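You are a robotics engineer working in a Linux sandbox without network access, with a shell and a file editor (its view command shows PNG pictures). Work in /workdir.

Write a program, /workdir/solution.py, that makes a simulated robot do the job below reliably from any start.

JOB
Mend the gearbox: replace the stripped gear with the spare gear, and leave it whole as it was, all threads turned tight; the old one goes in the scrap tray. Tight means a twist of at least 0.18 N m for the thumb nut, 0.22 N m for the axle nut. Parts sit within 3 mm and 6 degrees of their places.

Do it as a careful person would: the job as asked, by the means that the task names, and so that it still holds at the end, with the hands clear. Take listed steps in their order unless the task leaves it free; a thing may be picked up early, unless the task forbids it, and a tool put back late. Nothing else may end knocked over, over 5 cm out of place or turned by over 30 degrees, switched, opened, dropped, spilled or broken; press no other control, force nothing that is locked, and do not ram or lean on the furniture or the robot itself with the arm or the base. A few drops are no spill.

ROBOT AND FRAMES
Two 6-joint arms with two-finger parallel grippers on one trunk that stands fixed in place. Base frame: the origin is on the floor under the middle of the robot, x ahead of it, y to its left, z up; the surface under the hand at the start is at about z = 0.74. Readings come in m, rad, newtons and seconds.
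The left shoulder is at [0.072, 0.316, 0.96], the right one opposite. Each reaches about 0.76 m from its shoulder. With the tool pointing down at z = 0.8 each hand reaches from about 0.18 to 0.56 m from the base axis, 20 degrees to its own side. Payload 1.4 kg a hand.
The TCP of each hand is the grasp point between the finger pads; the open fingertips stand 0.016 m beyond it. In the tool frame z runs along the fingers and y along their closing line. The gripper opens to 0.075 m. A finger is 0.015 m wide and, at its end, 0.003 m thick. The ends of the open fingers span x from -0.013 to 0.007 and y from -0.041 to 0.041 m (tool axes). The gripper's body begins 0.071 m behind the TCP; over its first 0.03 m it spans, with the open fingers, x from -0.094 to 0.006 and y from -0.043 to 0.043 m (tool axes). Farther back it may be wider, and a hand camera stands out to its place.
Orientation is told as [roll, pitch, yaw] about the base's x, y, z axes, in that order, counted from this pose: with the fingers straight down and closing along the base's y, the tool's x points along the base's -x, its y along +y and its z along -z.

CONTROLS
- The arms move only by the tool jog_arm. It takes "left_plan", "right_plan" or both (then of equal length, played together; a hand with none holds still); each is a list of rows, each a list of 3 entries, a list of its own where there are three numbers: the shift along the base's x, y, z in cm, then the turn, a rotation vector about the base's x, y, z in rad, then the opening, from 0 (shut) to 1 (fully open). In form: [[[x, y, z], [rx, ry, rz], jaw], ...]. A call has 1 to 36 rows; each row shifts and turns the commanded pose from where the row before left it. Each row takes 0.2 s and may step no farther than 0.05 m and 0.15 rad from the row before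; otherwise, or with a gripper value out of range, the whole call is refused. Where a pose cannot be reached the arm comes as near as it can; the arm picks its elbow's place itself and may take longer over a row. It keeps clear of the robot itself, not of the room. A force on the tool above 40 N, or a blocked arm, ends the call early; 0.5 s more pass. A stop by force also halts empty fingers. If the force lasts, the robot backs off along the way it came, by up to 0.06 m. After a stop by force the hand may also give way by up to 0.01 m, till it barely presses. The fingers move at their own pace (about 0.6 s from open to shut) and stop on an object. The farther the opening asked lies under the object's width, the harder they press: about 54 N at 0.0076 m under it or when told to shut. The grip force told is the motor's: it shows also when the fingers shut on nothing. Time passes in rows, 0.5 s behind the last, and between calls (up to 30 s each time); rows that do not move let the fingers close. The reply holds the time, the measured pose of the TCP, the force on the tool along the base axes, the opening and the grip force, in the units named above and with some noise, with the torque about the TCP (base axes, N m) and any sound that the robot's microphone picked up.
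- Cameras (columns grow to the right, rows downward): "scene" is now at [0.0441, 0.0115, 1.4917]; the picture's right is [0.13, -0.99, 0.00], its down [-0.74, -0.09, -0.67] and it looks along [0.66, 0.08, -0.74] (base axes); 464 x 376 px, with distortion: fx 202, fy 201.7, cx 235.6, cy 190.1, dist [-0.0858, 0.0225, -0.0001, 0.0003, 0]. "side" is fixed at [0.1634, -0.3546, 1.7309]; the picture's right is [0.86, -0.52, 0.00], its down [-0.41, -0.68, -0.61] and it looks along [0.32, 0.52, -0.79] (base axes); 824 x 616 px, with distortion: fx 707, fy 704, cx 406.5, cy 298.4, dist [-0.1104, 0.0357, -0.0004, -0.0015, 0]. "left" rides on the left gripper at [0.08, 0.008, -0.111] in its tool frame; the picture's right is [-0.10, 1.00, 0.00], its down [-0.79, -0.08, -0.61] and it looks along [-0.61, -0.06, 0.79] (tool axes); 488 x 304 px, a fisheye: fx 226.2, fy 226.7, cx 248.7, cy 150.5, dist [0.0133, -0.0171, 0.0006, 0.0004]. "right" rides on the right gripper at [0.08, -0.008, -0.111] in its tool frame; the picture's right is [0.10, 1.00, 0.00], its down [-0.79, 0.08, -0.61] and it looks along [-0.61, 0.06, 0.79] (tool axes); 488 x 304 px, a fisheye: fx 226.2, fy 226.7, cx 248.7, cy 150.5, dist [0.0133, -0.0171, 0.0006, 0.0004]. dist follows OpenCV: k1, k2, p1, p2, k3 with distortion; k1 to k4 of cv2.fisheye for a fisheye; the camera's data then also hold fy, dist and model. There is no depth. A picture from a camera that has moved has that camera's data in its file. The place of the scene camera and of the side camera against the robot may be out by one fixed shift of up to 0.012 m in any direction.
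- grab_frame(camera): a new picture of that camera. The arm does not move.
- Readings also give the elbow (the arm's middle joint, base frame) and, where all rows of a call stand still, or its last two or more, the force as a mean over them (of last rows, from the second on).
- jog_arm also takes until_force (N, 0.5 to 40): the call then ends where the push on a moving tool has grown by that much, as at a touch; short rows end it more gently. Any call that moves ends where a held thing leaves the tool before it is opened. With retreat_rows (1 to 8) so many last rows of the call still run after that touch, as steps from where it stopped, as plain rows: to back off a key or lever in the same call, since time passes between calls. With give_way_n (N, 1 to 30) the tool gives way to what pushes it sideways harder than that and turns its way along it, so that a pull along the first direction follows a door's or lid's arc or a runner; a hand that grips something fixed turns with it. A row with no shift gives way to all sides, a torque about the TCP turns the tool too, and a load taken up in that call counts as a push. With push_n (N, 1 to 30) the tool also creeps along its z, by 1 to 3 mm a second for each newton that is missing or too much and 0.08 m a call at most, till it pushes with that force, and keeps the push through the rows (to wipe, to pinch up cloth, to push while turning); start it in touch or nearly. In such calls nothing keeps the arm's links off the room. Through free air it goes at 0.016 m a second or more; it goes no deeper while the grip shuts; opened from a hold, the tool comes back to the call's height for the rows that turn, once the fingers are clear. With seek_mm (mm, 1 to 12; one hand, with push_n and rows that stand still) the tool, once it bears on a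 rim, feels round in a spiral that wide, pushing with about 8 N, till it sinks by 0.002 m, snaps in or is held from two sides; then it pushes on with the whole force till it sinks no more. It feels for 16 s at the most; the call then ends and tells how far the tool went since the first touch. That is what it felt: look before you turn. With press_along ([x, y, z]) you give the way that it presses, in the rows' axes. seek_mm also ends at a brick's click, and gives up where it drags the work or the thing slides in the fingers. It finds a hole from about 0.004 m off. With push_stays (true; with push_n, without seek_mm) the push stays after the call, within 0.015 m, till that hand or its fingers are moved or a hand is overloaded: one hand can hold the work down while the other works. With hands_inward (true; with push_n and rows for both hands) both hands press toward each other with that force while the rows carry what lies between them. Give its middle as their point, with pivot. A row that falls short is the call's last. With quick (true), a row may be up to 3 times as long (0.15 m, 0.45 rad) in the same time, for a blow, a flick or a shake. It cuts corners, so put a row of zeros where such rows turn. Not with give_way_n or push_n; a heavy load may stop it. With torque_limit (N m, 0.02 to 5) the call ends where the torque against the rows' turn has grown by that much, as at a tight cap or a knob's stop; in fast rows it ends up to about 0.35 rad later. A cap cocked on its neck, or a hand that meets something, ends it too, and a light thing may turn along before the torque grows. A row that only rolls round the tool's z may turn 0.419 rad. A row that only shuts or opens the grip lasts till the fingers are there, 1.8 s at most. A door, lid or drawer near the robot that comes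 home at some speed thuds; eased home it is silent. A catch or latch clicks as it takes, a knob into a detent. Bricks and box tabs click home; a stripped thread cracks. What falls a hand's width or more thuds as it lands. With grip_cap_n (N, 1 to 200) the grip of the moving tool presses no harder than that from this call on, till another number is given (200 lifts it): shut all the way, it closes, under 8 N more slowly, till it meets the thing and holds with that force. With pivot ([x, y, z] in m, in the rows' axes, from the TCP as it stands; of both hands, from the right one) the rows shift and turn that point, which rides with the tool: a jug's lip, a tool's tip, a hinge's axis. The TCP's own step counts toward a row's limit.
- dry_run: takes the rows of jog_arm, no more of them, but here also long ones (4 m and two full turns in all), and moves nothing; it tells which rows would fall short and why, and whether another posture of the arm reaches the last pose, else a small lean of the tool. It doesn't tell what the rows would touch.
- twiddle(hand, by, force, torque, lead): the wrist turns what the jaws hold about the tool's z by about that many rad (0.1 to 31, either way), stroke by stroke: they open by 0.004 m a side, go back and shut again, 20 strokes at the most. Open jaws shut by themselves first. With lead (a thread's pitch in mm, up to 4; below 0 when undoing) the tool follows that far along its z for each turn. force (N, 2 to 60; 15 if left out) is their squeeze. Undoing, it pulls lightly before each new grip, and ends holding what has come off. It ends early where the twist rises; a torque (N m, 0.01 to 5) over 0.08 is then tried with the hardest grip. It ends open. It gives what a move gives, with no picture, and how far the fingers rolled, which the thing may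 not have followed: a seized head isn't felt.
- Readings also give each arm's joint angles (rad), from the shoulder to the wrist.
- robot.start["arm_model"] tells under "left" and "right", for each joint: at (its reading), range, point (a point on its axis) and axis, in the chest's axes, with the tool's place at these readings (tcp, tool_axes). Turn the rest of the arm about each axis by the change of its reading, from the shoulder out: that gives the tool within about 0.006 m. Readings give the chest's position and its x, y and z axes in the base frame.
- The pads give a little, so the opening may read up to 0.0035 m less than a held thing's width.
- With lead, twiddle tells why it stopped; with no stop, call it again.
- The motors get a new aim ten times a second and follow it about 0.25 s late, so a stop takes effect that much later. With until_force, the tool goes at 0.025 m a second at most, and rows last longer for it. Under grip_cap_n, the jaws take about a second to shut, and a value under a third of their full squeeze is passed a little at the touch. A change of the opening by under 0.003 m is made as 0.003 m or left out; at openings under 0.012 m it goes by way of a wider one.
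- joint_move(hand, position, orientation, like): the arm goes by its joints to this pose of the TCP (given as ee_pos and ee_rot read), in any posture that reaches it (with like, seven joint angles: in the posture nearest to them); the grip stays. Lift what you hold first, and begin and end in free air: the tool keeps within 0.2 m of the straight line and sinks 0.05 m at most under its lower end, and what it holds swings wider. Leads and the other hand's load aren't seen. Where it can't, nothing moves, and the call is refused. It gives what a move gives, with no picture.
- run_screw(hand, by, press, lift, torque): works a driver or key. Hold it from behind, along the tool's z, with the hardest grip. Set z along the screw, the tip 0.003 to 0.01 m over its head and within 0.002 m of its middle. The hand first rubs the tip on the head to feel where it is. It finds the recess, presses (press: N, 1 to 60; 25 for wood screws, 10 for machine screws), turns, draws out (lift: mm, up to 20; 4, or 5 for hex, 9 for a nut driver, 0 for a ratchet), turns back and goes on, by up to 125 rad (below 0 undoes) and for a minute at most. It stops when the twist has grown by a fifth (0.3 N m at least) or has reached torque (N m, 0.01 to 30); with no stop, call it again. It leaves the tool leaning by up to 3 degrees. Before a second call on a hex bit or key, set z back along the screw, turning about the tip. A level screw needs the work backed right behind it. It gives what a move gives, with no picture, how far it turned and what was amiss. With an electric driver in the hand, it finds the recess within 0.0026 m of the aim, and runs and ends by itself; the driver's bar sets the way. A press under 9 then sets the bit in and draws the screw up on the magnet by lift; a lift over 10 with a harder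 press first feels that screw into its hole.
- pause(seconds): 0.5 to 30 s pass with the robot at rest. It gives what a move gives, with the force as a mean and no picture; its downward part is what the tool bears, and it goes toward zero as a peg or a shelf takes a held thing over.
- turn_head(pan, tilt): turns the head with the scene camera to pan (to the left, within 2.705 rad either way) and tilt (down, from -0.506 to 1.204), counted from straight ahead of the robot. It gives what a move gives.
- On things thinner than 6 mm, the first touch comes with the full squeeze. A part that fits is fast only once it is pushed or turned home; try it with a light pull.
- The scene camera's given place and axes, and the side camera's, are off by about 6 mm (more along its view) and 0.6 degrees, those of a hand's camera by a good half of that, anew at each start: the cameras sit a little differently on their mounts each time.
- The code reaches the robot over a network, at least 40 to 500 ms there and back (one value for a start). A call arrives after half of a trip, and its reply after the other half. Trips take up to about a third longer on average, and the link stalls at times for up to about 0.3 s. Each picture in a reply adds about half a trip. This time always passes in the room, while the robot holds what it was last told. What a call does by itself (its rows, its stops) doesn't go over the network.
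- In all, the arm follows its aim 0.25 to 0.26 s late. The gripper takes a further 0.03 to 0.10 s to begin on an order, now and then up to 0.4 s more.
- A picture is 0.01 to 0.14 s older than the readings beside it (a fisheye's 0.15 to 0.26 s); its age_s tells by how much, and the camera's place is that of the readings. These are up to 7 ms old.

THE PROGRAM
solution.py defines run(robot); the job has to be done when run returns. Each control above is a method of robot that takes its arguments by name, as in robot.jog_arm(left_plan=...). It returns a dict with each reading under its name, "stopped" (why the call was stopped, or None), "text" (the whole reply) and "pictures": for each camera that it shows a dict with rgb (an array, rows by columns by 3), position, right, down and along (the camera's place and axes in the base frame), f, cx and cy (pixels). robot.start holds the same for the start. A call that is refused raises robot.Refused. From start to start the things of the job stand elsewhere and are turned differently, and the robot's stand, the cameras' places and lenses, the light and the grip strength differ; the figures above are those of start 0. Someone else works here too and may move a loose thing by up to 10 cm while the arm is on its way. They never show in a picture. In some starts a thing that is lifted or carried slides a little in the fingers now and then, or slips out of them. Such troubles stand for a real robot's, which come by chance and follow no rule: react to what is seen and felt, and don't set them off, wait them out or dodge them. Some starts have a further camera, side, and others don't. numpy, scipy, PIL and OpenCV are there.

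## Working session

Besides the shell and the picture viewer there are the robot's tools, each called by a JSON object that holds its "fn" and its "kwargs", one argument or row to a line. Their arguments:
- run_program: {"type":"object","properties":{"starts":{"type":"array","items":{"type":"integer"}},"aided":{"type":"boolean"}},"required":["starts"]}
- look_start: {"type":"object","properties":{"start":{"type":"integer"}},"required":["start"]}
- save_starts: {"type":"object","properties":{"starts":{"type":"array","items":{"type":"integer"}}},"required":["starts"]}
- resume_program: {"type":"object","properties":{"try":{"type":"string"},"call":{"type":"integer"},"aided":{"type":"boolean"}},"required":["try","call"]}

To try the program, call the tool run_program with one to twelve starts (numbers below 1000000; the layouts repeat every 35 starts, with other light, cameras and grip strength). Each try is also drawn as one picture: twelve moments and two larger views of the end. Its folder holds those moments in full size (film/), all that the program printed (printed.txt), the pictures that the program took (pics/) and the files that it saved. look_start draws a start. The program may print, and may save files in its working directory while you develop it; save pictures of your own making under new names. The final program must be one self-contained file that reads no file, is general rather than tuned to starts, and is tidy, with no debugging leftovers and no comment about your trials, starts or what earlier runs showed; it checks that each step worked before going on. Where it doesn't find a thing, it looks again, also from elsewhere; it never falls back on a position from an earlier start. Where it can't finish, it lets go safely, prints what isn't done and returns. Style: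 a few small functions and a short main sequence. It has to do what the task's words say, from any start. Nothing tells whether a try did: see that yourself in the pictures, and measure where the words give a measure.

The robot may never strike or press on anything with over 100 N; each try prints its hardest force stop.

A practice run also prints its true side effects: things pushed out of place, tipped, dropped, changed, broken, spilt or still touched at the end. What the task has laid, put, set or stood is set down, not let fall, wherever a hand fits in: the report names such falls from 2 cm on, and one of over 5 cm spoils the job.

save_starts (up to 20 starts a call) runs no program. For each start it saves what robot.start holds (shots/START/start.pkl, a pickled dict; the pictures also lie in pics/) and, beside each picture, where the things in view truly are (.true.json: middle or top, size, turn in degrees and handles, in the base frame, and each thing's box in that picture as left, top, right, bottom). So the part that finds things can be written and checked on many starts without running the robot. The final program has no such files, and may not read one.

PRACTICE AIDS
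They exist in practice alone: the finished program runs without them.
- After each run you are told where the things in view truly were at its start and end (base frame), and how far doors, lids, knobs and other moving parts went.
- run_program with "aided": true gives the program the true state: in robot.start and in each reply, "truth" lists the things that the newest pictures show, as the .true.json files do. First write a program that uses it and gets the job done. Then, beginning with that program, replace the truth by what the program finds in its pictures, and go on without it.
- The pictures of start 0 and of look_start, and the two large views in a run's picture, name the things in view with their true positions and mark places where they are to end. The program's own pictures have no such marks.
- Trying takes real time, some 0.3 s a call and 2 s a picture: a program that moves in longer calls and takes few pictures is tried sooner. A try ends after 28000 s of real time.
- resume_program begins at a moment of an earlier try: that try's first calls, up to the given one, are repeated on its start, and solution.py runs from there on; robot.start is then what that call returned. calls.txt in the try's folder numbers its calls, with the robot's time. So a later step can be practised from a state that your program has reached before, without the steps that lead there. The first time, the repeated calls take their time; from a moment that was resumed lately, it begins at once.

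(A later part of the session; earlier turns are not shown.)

View /workdir/tmp/a.png

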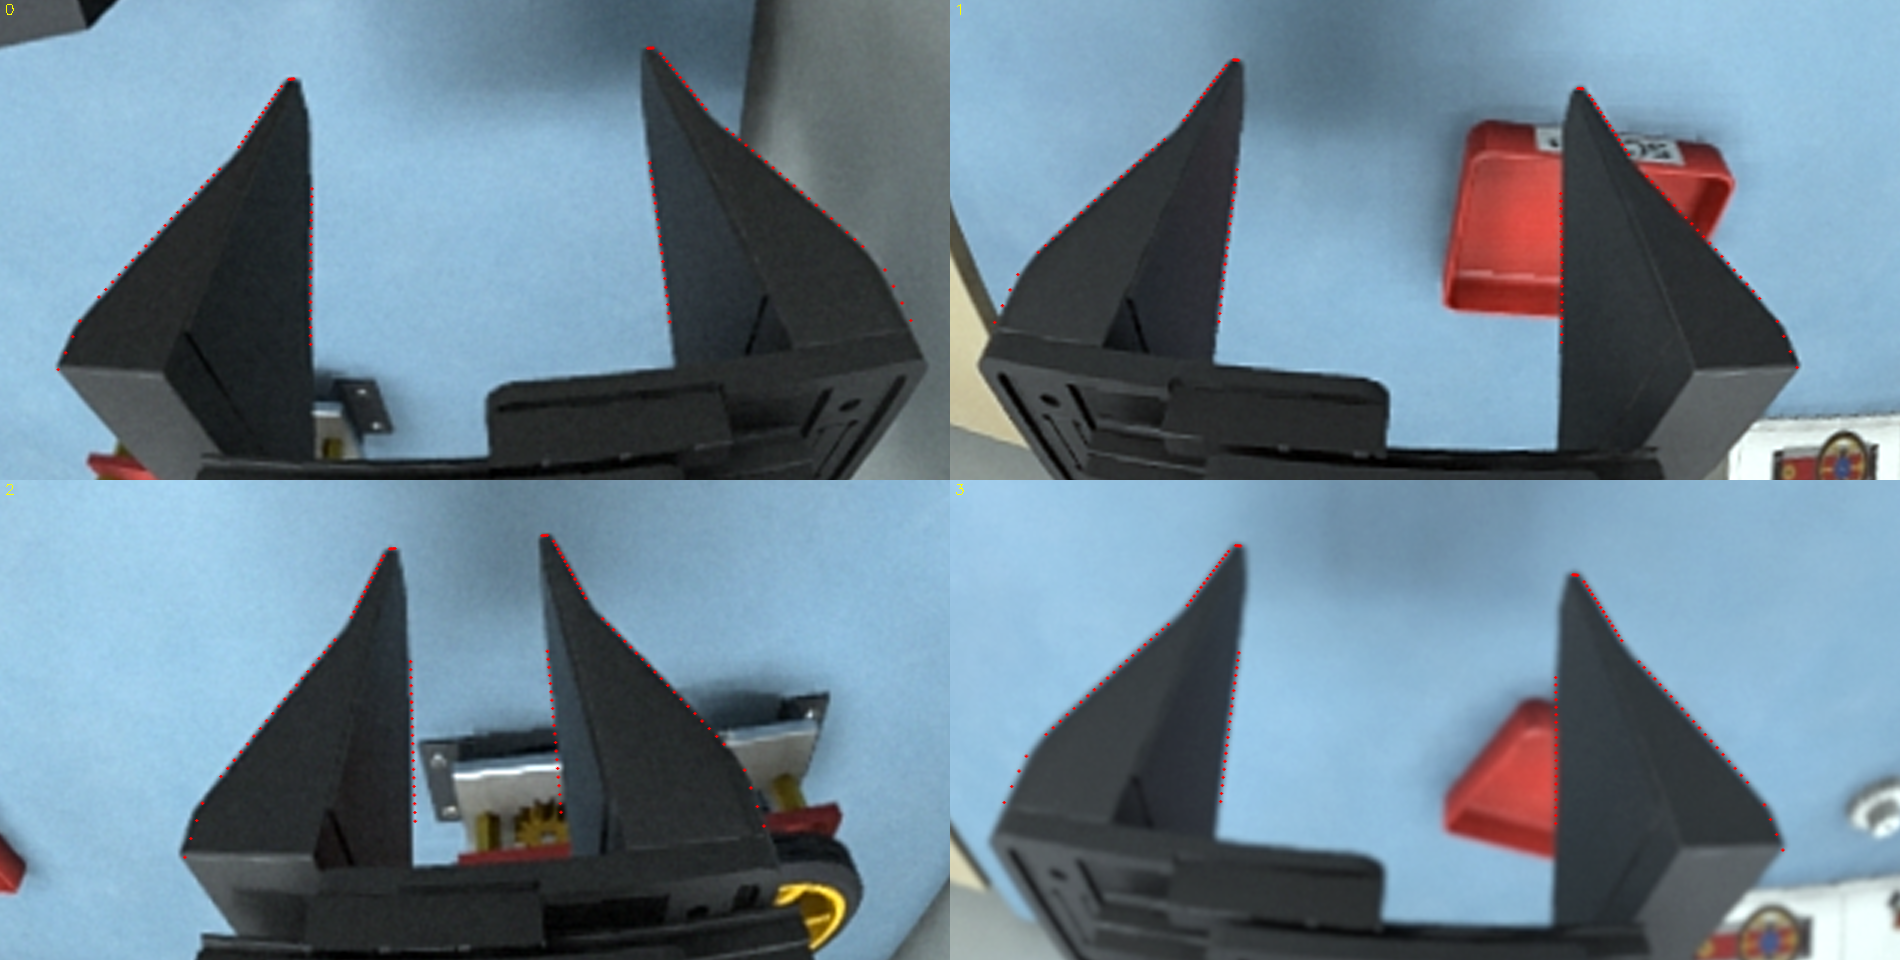

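```bash
cd /workdir; ls -la; wc -l *.py
```

```text
total 224
drwxr-xr-x  9 agent agent  4096 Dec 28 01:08 .
drwxr-xr-x 22 root  root   4096 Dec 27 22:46 ..
drwxr-xr-x  2 agent agent  4096 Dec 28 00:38 __pycache__
-rw-r--r--  1 agent agent  7638 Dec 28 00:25 arm.py
-rw-r--r--  1 agent agent  1012 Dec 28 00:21 crops.py
-rw-r--r--  1 agent agent  1063 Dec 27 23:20 dbg.py
-rw-r--r--  1 agent agent  5712 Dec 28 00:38 dev.py
-rw-r--r--  1 agent agent   617 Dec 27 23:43 devlog.py
-rw-r--r--  1 agent agent  3525 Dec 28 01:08 fitfinger.py
-rw-r--r--  1 agent agent  1637 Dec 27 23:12 kin.py
-rw-r--r--  1 agent agent 35281 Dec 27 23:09 list.txt
-rw-r--r--  1 agent agent  2137 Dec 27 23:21 model0.py
-rw-r--r--  1 agent agent  3466 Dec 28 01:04 model1.py
-rw-r--r--  1 agent agent  1004 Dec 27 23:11 mont.py
-rw-r--r--  1 agent agent  6343 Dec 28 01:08 mounts.pkl
drwxr-xr-x  2 agent agent  4096 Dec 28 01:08 old
-rw-r--r--  1 agent agent  1587 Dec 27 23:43 parts.py
drwxr-xr-x  2 agent agent  4096 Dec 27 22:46 pics
drwxr-xr-x 19 agent agent  4096 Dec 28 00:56 runs
-rw-r--r--  1 agent agent  1998 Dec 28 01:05 shapefit.py
drwxr-xr-x 37 agent agent  4096 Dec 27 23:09 shots
-rw-r--r--  1 agent agent   484 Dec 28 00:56 show.py
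-rw-r--r--  1 agent agent  2458 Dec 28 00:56 solution.py
drwxr-xr-x  3 agent agent  4096 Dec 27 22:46 start0
-rw-r--r--  1 agent agent   859 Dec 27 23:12 t1.py
-rw-r--r--  1 agent agent   899 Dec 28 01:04 t10.py
-rw-r--r--  1 agent agent   905 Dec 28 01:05 t11.py
-rw-r--r--  1 agent agent  1403 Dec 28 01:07 t12.py
-rw-r--r--  1 agent agent   846 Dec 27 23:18 t2.py
-rw-r--r--  1 agent agent  1919 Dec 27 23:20 t3.py
-rw-r--r--  1 agent agent  1484 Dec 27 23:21 t4.py
-rw-r--r--  1 agent agent  1769 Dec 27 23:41 t5.py
-rw-r--r--  1 agent agent   623 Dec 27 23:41 t6.py
-rw-r--r--  1 agent agent   844 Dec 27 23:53 t7.py
-rw-r--r--  1 agent agent  1087 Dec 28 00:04 t8.py
-rw-r--r--  1 agent agent   555 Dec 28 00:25 t9.py
drwxr-xr-x  2 agent agent  4096 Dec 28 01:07 tmp
-rw-r--r--  1 agent agent   579 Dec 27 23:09 tools_list.py
-rw-r--r--  1 agent agent   746 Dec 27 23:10 tools_list2.py
-rw-r--r--  1 agent agent 12887 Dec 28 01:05 vis.py
  184 arm.py
   16 crops.py
   15 dbg.py
   77 dev.py
   11 devlog.py
   57 fitfinger.py
   35 kin.py
   29 model0.py
   38 model1.py
   16 mont.py
   21 parts.py
   32 shapefit.py
    7 show.py
   35 solution.py
   17 t1.py
   18 t10.py
   19 t11.py
   28 t12.py
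   16 t2.py
   32 t3.py
   30 t4.py
   34 t5.py
   13 t6.py
   12 t7.py
   22 t8.py
   13 t9.py
   10 tools_list.py
    9 tools_list2.py
  295 vis.py
 1141 total
```

```bash
cd /workdir; cat vis.py; cat arm.py
```

```text
import cv2
import numpy as np
from scipy.spatial.transform import Rotation as Rot

TABLE_Z = 0.74
TABLE_RGB = np.array([105., 135., 155.])
TABLE, RED, YELLOW, BLUE, BLACK, METAL, WHITE, BROWN, BRASS, ANY = range(10)


def rotation(vector):
    return cv2.Rodrigues(np.asarray(vector, float))[0]


def rotvec(R):
    return Rot.from_matrix(R).as_rotvec()


def pose(p=(0, 0, 0), R=np.eye(3)):
    T = np.eye(4)
    T[:3, :3], T[:3, 3] = R, p
    return T


def upright(p, yaw=0.0):
    return pose(p, rotation([0, 0, yaw]))


def apply(T, X):
    return X @ T[:3, :3].T + T[:3, 3]


def inv(T):
    return np.linalg.inv(T)


def unit(v):
    return v / np.linalg.norm(v, axis=-1, keepdims=True)


def twist(d, pivot):
    """The motion that shifts pivot by d[:3] and turns about it by d[3:]."""
    R = rotation(d[3:])
    return pose(pivot + d[:3] - R @ pivot, R)


def ramp(x, low, high):
    return np.clip((x - low) / (high - low), 0, 1)


def sample(image, uv):
    uv = uv.astype(np.float32)
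    return cv2.remap(image, uv[..., 0], uv[..., 1], cv2.INTER_LINEAR, borderMode=cv2.BORDER_REPLICATE)


class View:
    def __init__(self, pic):
        self.pic = pic
        R = np.array([pic['right'], pic['down'], pic['along']]).T
        self.T = pose(pic['position'], Rot.from_matrix(R).as_matrix())
        self.f = np.array([pic['f'], pic.get('fy', pic['f'])])
        self.c = np.array([pic['cx'], pic['cy']])
        self.k = np.asarray(pic['dist'], float)
        self.fisheye = pic.get('model') == 'fisheye'
        raw = pic['rgb'].astype(np.float32)
        self.size = np.array(raw.shape[1::-1])
        self.rgb = (raw * (TABLE_RGB / table_colour(raw))).astype(np.float32)
        smooth = cv2.GaussianBlur(self.rgb, (0, 0), 0.6)
        self.dx = cv2.Scharr(smooth, cv2.CV_32F, 1, 0) / 32
        self.dy = cv2.Scharr(smooth, cv2.CV_32F, 0, 1) / 32
        self.likeness = likeness(smooth)
        self.free = np.ones(raw.shape[:2], np.uint8)
        if self.fisheye:
            lit = cv2.GaussianBlur(raw.max(2), (0, 0), 2) > 8
            v, u = np.indices(lit.shape)
            self.free = (lit | (np.hypot(u - self.c[0], v - self.c[1]) < 0.9 * self.f[0])).astype(np.uint8)
            self.free = cv2.erode(self.free, np.ones((9, 9), np.uint8))

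    def project(self, X):
        P = (X - self.T[:3, 3]) @ self.T[:3, :3]
        r = np.hypot(P[..., 0], P[..., 1]) + 1e-12
        if self.fisheye:
            a = np.arctan2(r, P[..., 2])
            d = a * (1 + sum(k * np.minimum(a, 1.3) ** (2 * i + 2) for i, k in enumerate(self.k)))
        else:
            a = r / np.maximum(P[..., 2], 1e-3)
            d = a * (1 + self.k[0] * a ** 2 + self.k[1] * a ** 4)
        return P[..., :2] * (d / r)[..., None] * self.f + self.c

    def rays(self, uv):
        m = (uv - self.c) / self.f
        d = np.hypot(m[..., 0], m[..., 1]) + 1e-12
        a, terms = d, self.k if self.fisheye else self.k[:2]
        for _ in range(8):
            a = d / (1 + sum(k * a ** (2 * i + 2) for i, k in enumerate(terms)))
        a = a if self.fisheye else np.arctan(a)
        local = np.concatenate([m * (np.sin(a) / d)[..., None], np.cos(a)[..., None]], -1)
        return local @ self.T[:3, :3].T

    def on_plane(self, uv, z):
        d = self.rays(np.asarray(uv, float))
        return self.T[:3, 3] + d * ((z - self.T[2, 3]) / np.minimum(d[..., 2], -1e-6))[..., None]

    def is_free(self, uv):
        inside = np.all((uv > 2) & (uv < self.size - 3), -1)
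        ij = np.clip(np.round(uv).astype(int), 0, self.size - 1)
        return inside & (self.free[ij[..., 1], ij[..., 0]] > 0)


def table_colour(raw):
    px = cv2.GaussianBlur(raw, (0, 0), 2).reshape(-1, 3) + 1
    blue = np.log(px[:, 2] / px[:, 0])
    lit = px[:, 1] > 0.6 * np.percentile(px[:, 1], 75)
    top = np.percentile(blue[lit], 85)
    return np.median(px[lit & (np.abs(blue - top) < 0.08)], 0)


def likeness(rgb):
    """How well each pixel fits each material, from 0 to 1."""
    r, g, b = np.log(np.moveaxis(np.maximum(rgb, 0), -1, 0) + 6)
    light = np.exp(g)
    cool = b - r
    red = ramp(r - g, 0.25, 0.55) * ramp(g - b, 0.7, 0.4)
    yellow = ramp(g - b, 0.3, 0.65) * ramp(r - g, 0.75, 0.5)
    blue = ramp(cool, 0.52, 0.75)
    table = ramp(cool, 0.12, 0.27) * ramp(cool, 0.68, 0.52) * ramp(light, 30, 60)
    plain = (1 - red) * (1 - yellow) * (1 - blue)
    black = ramp(light, 100, 65) * plain
    white = ramp(light, 70, 130) * ramp(cool, 0.28, 0.15) * plain
    brown = ramp(-cool, 0.1, 0.35) * (1 - red)
    brass = np.maximum(ramp(-cool, 0.05, 0.4) * ramp(r - g, 0.9, 0.55), 0.3 * black)
    return np.stack([table, red, yellow, blue, black, 0.3 + 0.7 * plain, white, brown, brass, np.ones_like(r)], -1)


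class Solid:
    """An upright box (size is a pair of half widths) or tube (size is a radius, or gives it by angle); in mm.

    edges names those that show well: top, bottom, sides and the hole's rim."""

    def __init__(self, material, size, z0, z1, edges='tbs', x=0.0, y=0.0, yaw=0.0, bore=0.0):
        self.material, self.edges, self.T = material, edges, upright([x / 1e3, y / 1e3, 0], yaw)
        self.z, self.bore = np.array([z0, z1]) / 1e3, bore / 1e3
        self.half = np.array(size) / 1e3 if isinstance(size, tuple) else None
        self.profile = size if callable(size) else None
        if self.half is None:
            self.outline = polar(size)
        else:
            self.outline = self.half * np.array([[1, 1], [-1, 1], [-1, -1], [1, -1], [1, 1]])
        self.radius = np.linalg.norm(self.outline, axis=1).max()
        self.levels, step = count(max(3, int((z1 - z0) / 2))) + 1, 0.0012 if self.profile else 0.002
        self.rims = [spaced(self.outline, z, step) for z, key in zip(self.z, 'bt') if key in edges]
        self.rims += [spaced(polar(bore), self.z[1], step)] if 'h' in edges else []

    def hit(self, o, d):
        """Distance along each ray from o to this solid, both in the solid's frame."""
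        d = np.where(np.abs(d) < 1e-9, 1e-9, d)
        near, far = np.sort((self.z[:, None] - o[2]) / d[:, 2], 0)
        if self.half is not None:
            for i in (0, 1):
                a, b = np.sort((np.array([-1, 1])[:, None] * self.half[i] - o[i]) / d[:, i], 0)
                near, far = np.maximum(near, a), np.minimum(far, b)
        else:
            flat = d[:, 0] ** 2 + d[:, 1] ** 2
            mid = -(d[:, :2] @ o[:2]) / flat
            off = o[:2] @ o[:2] - mid ** 2 * flat
            chord = np.sqrt(np.maximum(self.radius ** 2 - off, 0) / flat)
            near, far = np.maximum(near, mid - chord), np.minimum(far, mid + chord)
            chord = np.sqrt(np.maximum(self.bore ** 2 - off, 0) / flat)
            near = np.where(np.abs(near - mid) < chord, mid + chord, near)
        near = np.where((near < far) & (near > 0), near, np.inf)
        if self.profile:
            i = np.flatnonzero(np.isfinite(near))
            t = near[i] + (far[i] - near[i]) * np.linspace(0, 1, 10)[:, None] ** 2
            x, y = o[0] + t * d[i, 0], o[1] + t * d[i, 1]
            near[i] = np.where(np.hypot(x, y) < self.profile(np.arctan2(y, x)) / 1e3, t, np.inf).min(0)
        return near

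    def lines(self, o):
        """Polylines along the edges that may show from o."""
        if 's' not in self.edges:
            return self.rims
        rays = self.outline - o[:2]
        bearing = (rays @ [-o[1], o[0]]) / np.linalg.norm(rays, axis=1)
        corners = self.outline[[bearing.argmin(), bearing.argmax()]]
        return self.rims + [np.linspace(np.r_[c, self.z[0]], np.r_[c, self.z[1]], self.levels) for c in corners]


COUNTS = None
def count(n):
    if COUNTS is None: return n
    return COUNTS(n)


def polar(radius):
    a = np.linspace(0, 2 * np.pi, 721)
    return np.c_[np.cos(a), np.sin(a)] * np.reshape(radius(a) if callable(radius) else radius, (-1, 1)) / 1e3


def spaced(line, z, step):
    """Evenly spaced points along a level line at height z."""
    length = np.r_[0, np.cumsum(np.linalg.norm(np.diff(line, axis=0), axis=1))]
    even = np.linspace(0, length[-1], count(max(24, int(length[-1] / step))) + 1)
    return np.c_[np.interp(even, length, line[:, 0]), np.interp(even, length, line[:, 1]), np.full(len(even), z)]


def hexagon(flat):
    return lambda a: flat / np.cos((a + np.pi / 6) % (np.pi / 3) - np.pi / 6)


def toothed(count, root, tip, top=0.1, foot=0.3):
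    return lambda a: np.interp(np.abs((a * count / (2 * np.pi) + 0.5) % 1 - 0.5), [top, foot], [tip, root])


def cast(placed, origin, rays):
    """Distance to, and material of, the first solid along each ray; placed holds (solid, pose) pairs."""
    depth, material = np.full(len(rays), np.inf), np.full(len(rays), TABLE)
    for solid, T in placed:
        t = solid.hit((origin - T[:3, 3]) @ T[:3, :3], rays @ T[:3, :3])
        material[t < depth] = solid.material
        depth = np.minimum(depth, t)
    return depth, material


def edge_points(placed, eye):
    lines = [apply(T, line) for solid, T in placed for line in solid.lines((eye - T[:3, 3]) @ T[:3, :3])]
    return np.vstack([(l[1:] + l[:-1]) / 2 for l in lines]), np.vstack([unit(np.diff(l, axis=0)) for l in lines])


def visible_edges(view, placed, others):
    """Edge points of the placed solids that show, their normals in the picture and the materials either side."""
    eye = view.T[:3, 3]
    X, along = edge_points(placed, eye)
    uv = view.project(X)
    tangent = (view.project(X + 1e-4 * along) - uv) * 20
    normal = unit(tangent[:, ::-1] * [-1, 1] + 1e-9)
    index = np.flatnonzero(view.is_free(uv + 2 * normal) & view.is_free(uv - 2 * normal))
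    depth, _ = cast(placed + others, eye, unit(X[index] - eye))
    index = index[depth > np.linalg.norm(X[index] - eye, axis=1) - 0.0012]
    sides = [cast(placed + others, eye, view.rays(uv[index] + s * normal[index]))[1] for s in (-1.8, 1.8)]
    weight = np.minimum(np.linalg.norm(tangent[index], axis=1) / 2.5, 1) * np.where(sides[0] == sides[1], 0.4, 1)
    return X[index], normal[index], np.array(sides), weight, index


def find_edges(view, uv, normal, sides, reach):
    """The best few edges across each point: offsets in pixels and scores."""
    s = np.arange(-reach - 2, reach + 2.1, 0.5)
    grid = uv[:, None] + s[None, :, None] * normal[:, None]
    dx, dy = sample(view.dx, grid), sample(view.dy, grid)
    across = np.linalg.norm(dx * normal[:, :1, None] + dy * normal[:, 1:, None], axis=2)
    total = np.sqrt((dx ** 2 + dy ** 2).sum(2)) + 1e-3
    ij = np.clip(np.round(grid).astype(int), 0, view.size - 1)
    fit = [view.likeness[ij[..., 1], ij[..., 0], m[:, None]] * view.is_free(grid) for m in sides]
    before, here, after = across[:, 3:-5], across[:, 4:-4], across[:, 5:-3]
    score = (here >= before) * (here > after) * ramp(here, 2, 14) * (across / total)[:, 4:-4] ** 4
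    score *= (0.05 + fit[0][:, :-8]) * (0.05 + fit[1][:, 8:]) * view.is_free(grid[:, 4:-4])
    wide = across[:, 2:-6], across[:, 6:-2]
    offset = s[4:-4] + np.clip(0.5 * (wide[1] - wide[0]) / np.maximum(2 * here - wide[0] - wide[1], 1e-3), -0.5, 0.5)
    best = np.argsort(-score, 1)[:, :4]
    return np.take_along_axis(offset, best, 1), np.take_along_axis(score, best, 1)


def jacobian(view, X, normal, pivot):
    uv = view.project(X)
    G = np.stack([((view.project(X + 1e-5 * e) - uv) * normal).sum(1) for e in np.eye(3)], 1) / 1e-5
    return np.hstack([G, np.cross(X - pivot, G)])


def match(offset, score, predicted, sigma):
    """Weight and target offset of each point, given where the model now puts it."""
    p = score * np.exp(-0.5 * ((offset - predicted[:, None]) / sigma) ** 2)
    total = p.sum(1) + 1e-12
    return total / (total + 0.1), (p * offset).sum(1) / total


def align(view, placed, others, pivot, spread, reach=(8, 3, 2)):
    """The motion of the placed solids that lays their edges on the picture's, and the share of edges found.

    spread is the covariance of the motion expected (shift, then turn about pivot)."""
    d, prior = np.zeros(6), np.linalg.inv(spread)
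    for r in reach:
        M = twist(d, pivot)
        X, normal, sides, weight, _ = visible_edges(view, [(s, M @ T) for s, T in placed], others)
        if len(X) < 8:
            return np.eye(4), 0.0, prior
        offset, score = find_edges(view, view.project(X), normal, sides, r)
        J, step = jacobian(view, X, normal, pivot + d[:3]), np.zeros(6)
        for sigma in np.repeat(np.geomspace(r / 2, 0.6, 6), 3):
            w, target = match(offset, score, J @ step, sigma)
            Jw = J.T * w * weight / (sigma ** 2 + 1)
            step = np.linalg.solve(Jw @ J + prior, Jw @ target - prior @ d)
        d = np.r_[d[:3] + step[:3], rotvec(rotation(step[3:]) @ rotation(d[3:]))]
    return twist(d, pivot), (w @ weight) / weight.sum(), Jw @ J + prior


def spread(shift, turn):
    return np.diag(np.r_[np.broadcast_to(shift, 3), np.broadcast_to(turn, 3)] ** 2)
from vis import *

DOWN = np.diag([-1., 1., -1.])
JOINTS = [0, 1, 3, 4, 5, 6]
MOUNTS = {'left': pose([.0805, .0078, -.1105], rotation([-.4966, -.5473, 1.6017])),
          'right': pose([.0806, -.0080, -.1115], rotation([-.5335, -.4835, 1.4155]))}


class Failed(Exception):
    """A step that could not be done."""


def hand_pose(p, yaw, lean=0.0):
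    """The tool at p, turned by yaw, its fingers leaning away from the camera by lean."""
    return pose(p, rotation([0, 0, yaw]) @ rotation([0, -lean, 0]) @ DOWN)


def shifted(T, d):
    return pose(T[:3, 3] + d, T[:3, :3])


def difference(A, B):
    """Shift and turn that lead from pose B to pose A."""
    return np.r_[A[:3, 3] - B[:3, 3], rotvec(A[:3, :3] @ B[:3, :3].T)]


def moved(T, d):
    return pose(T[:3, 3] + d[:3], rotation(d[3:]) @ T[:3, :3])


class Chain:
    """Kinematics of one arm."""

    def __init__(self, start, side):
        m, chest = start['arm_model'][side], np.array(start['chest position'])
        self.zero, self.limits = np.array(m['at'])[JOINTS], np.array(m['range'])[JOINTS]
        self.points, self.axes = np.array(m['point'])[JOINTS] + chest, unit(np.array(m['axis'])[JOINTS])
        self.tool = pose(m['tcp'] + chest, Rot.from_matrix(np.array(m['tool_axes']).T).as_matrix())

    def forward(self, q):
        """The tool's pose and the Jacobian."""
        T, points, axes = np.eye(4), [], []
        for point, axis, angle in zip(self.points, self.axes, q - self.zero):
            points.append(apply(T, point))
            axes.append(T[:3, :3] @ axis)
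            T = T @ twist(np.r_[0, 0, 0, axis * angle], point)
        T, axes = T @ self.tool, np.array(axes)
        return T, np.vstack([np.cross(axes, T[:3, 3] - points).T, axes.T])

    def inverse(self, T, q, margin=0.0):
        """Joint angles near q that come closest to T, and how far they miss it."""
        weight = np.array([1, 1, 1, .1, .1, .1])
        low, high = self.limits[:, 0] + margin, self.limits[:, 1] - margin
        low[2] = max(low[2], 0.3)
        for _ in range(40):
            here, J = self.forward(q)
            error, J = difference(T, here) * weight, J * weight[:, None]
            step = np.linalg.solve(J.T @ J + 1e-6 * np.eye(6), J.T @ error)
            J[:, ((q <= low) & (step < 0)) | ((q >= high) & (step > 0))] = 0
            step = np.linalg.solve(J.T @ J + 1e-6 * np.eye(6), J.T @ error)
            if np.abs(step).max() < 1e-5:
                break
            q = np.clip(q + step * min(1, 0.3 / np.abs(step).max()), low, high)
        return q, np.linalg.norm(error)


class Arm:
    """One arm. Poses are true ones: the readings, corrected by what its camera last showed."""

    def __init__(self, robot, side):
        self.robot, self.side, self.chain = robot, side, Chain(robot.start, side)
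        self.mount, self.error = MOUNTS[side], np.zeros(6)
        self.lag = np.array([[9.5, 28, 11, 19, 16, 12], [9.5, 36, 17, 19, 16.5, 13]]) / 1e3
        self.jaw, self.rows = 1.0, []
        self.read(robot.start)
        self.aim = self.reading

    @property
    def tool(self):
        return moved(self.reading, self.error_at(self.reading))

    def heading(self, T):
        x, y, _ = T[:3, 3] - self.chain.points[0]
        return np.kron(np.eye(2), rotation([0, 0, np.arctan2(y, x)]))

    def error_at(self, T):
        return self.heading(T) @ self.error

    def correct(self, tool):
        self.error = self.heading(tool).T @ difference(tool, self.reading)

    def read(self, reply):
        self.reply = reply
        get = lambda name: np.array(reply[f'{self.side}_{name}'])
        self.width, self.force, self.torque = float(get('width')), get('wrist_force'), get('torque')
        read = pose(get('ee_pos'), Rot.from_euler('xyz', get('ee_rot')).as_matrix() @ DOWN)
        q = get('joint angles')[JOINTS]
        T, J = self.chain.forward(q)
        JW = J.T * [100, 100, 100, 1, 1, 1]
        self.q = q + np.linalg.solve(JW @ J + np.eye(6), JW @ difference(read, T))
        self.reading = pose(read[:3, 3], self.chain.forward(self.q)[0][:3, :3])
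        return reply

    def call(self, name, **arguments):
        return self.read(getattr(self.robot, name)(**arguments))

    def as_read(self, T):
        return moved(T, -self.error_at(T))

    def resync(self):
        """Put the command where the arm is, after a call that has moved it by its own rules."""
        self.aim = self.reading
        angles = Rot.from_matrix(self.aim[:3, :3] @ DOWN).as_euler('xyz')
        self.call('joint_move', hand=self.side, position=self.aim[:3, 3].tolist(), orientation=angles.tolist())

    def queue(self, aims):
        """Add rows that run through these commanded poses."""
        for T in aims:
            d = difference(T, self.aim)
            n = int(max(np.linalg.norm(d[:3]) / 0.045, np.linalg.norm(d[3:]) / 0.145)) + 1
            self.rows += [[(d[:3] * 100 / n).tolist(), (d[3:] / n).tolist(), self.jaw]] * n
            self.aim = T

    def play(self, aims=(), **options):
        """Run the queued rows, then these poses; True unless the call was stopped."""
        self.queue(aims)
        rows, self.rows = self.rows, []
        for i in range(0, len(rows), 36):
            reply = self.call('jog_arm', **{self.side + '_plan': rows[i:i + 36]}, **options)
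            if reply['stopped'] or 'out of reach' in reply['text']:
                return False
        return True

    def leading(self, path):
        """Commands for a path of joint angles, each joint led by as much as its friction makes it lag."""
        path = np.array([self.q] + list(path))
        ahead = path[np.minimum(np.arange(1, len(path)) + 1, len(path) - 1)] - path[:-1]
        way, aims = np.zeros(6), []
        for q, step in zip(path[1:], ahead):
            way = np.where(np.abs(step) > 1e-5, np.sign(step), way) * (np.ptp(path, axis=0) > 0.002)
            lead = q + way * np.where(way > 0, self.lag[0], self.lag[1])
            aims.append(self.chain.forward(np.clip(lead, *(self.chain.limits.T + [[0.003], [-0.003]])))[0])
        return aims

    def follow(self, path, rest=2, **options):
        aims = self.leading(path)
        return self.play(aims + aims[-1:] * rest, **options)

    def joints(self, poses):
        path, q = [], self.q
        for T in poses:
            q, miss = self.chain.inverse(self.as_read(T), q, 0.03)
            path.append(q)
        return path

    def line(self, T, speed=0.03):
        """Joint angles along the straight way to T, slowing down at its end."""
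        d = difference(self.as_read(T), self.reading)
        n = int(1.5 * max(np.linalg.norm(d[:3]) / speed, np.linalg.norm(d[3:]) / 0.12)) + 2
        path, q = [], self.q
        for s in np.linspace(0, 1, n + 1)[1:]:
            q, miss = self.chain.inverse(moved(self.reading, d * s * s * (3 - 2 * s)), q, 0.03)
            path.append(q)
        return path, miss

    def go(self, T, speed=0.03, **options):
        path, miss = self.line(T, speed)
        if miss > 0.003:
            print('miss', miss)
        done = self.follow(path, **options)
        if not done:
            print('STOP', self.reply['stopped'])
            self.resync()
        return done

    def nudge(self, shift):
        """A small level shift of the TCP by the wrist alone, whose joints move finest."""
        step = np.zeros(6)
        step[3:5] = np.linalg.solve(self.chain.forward(self.q)[1][:2, 3:5], shift[:2])
        self.follow([self.q + step * s for s in (0.5, 1)])

    def grip(self, width, **options):
        self.jaw = float(np.clip(width / 0.075, 0, 1))
        self.play([self.aim] * 2, **options)
```

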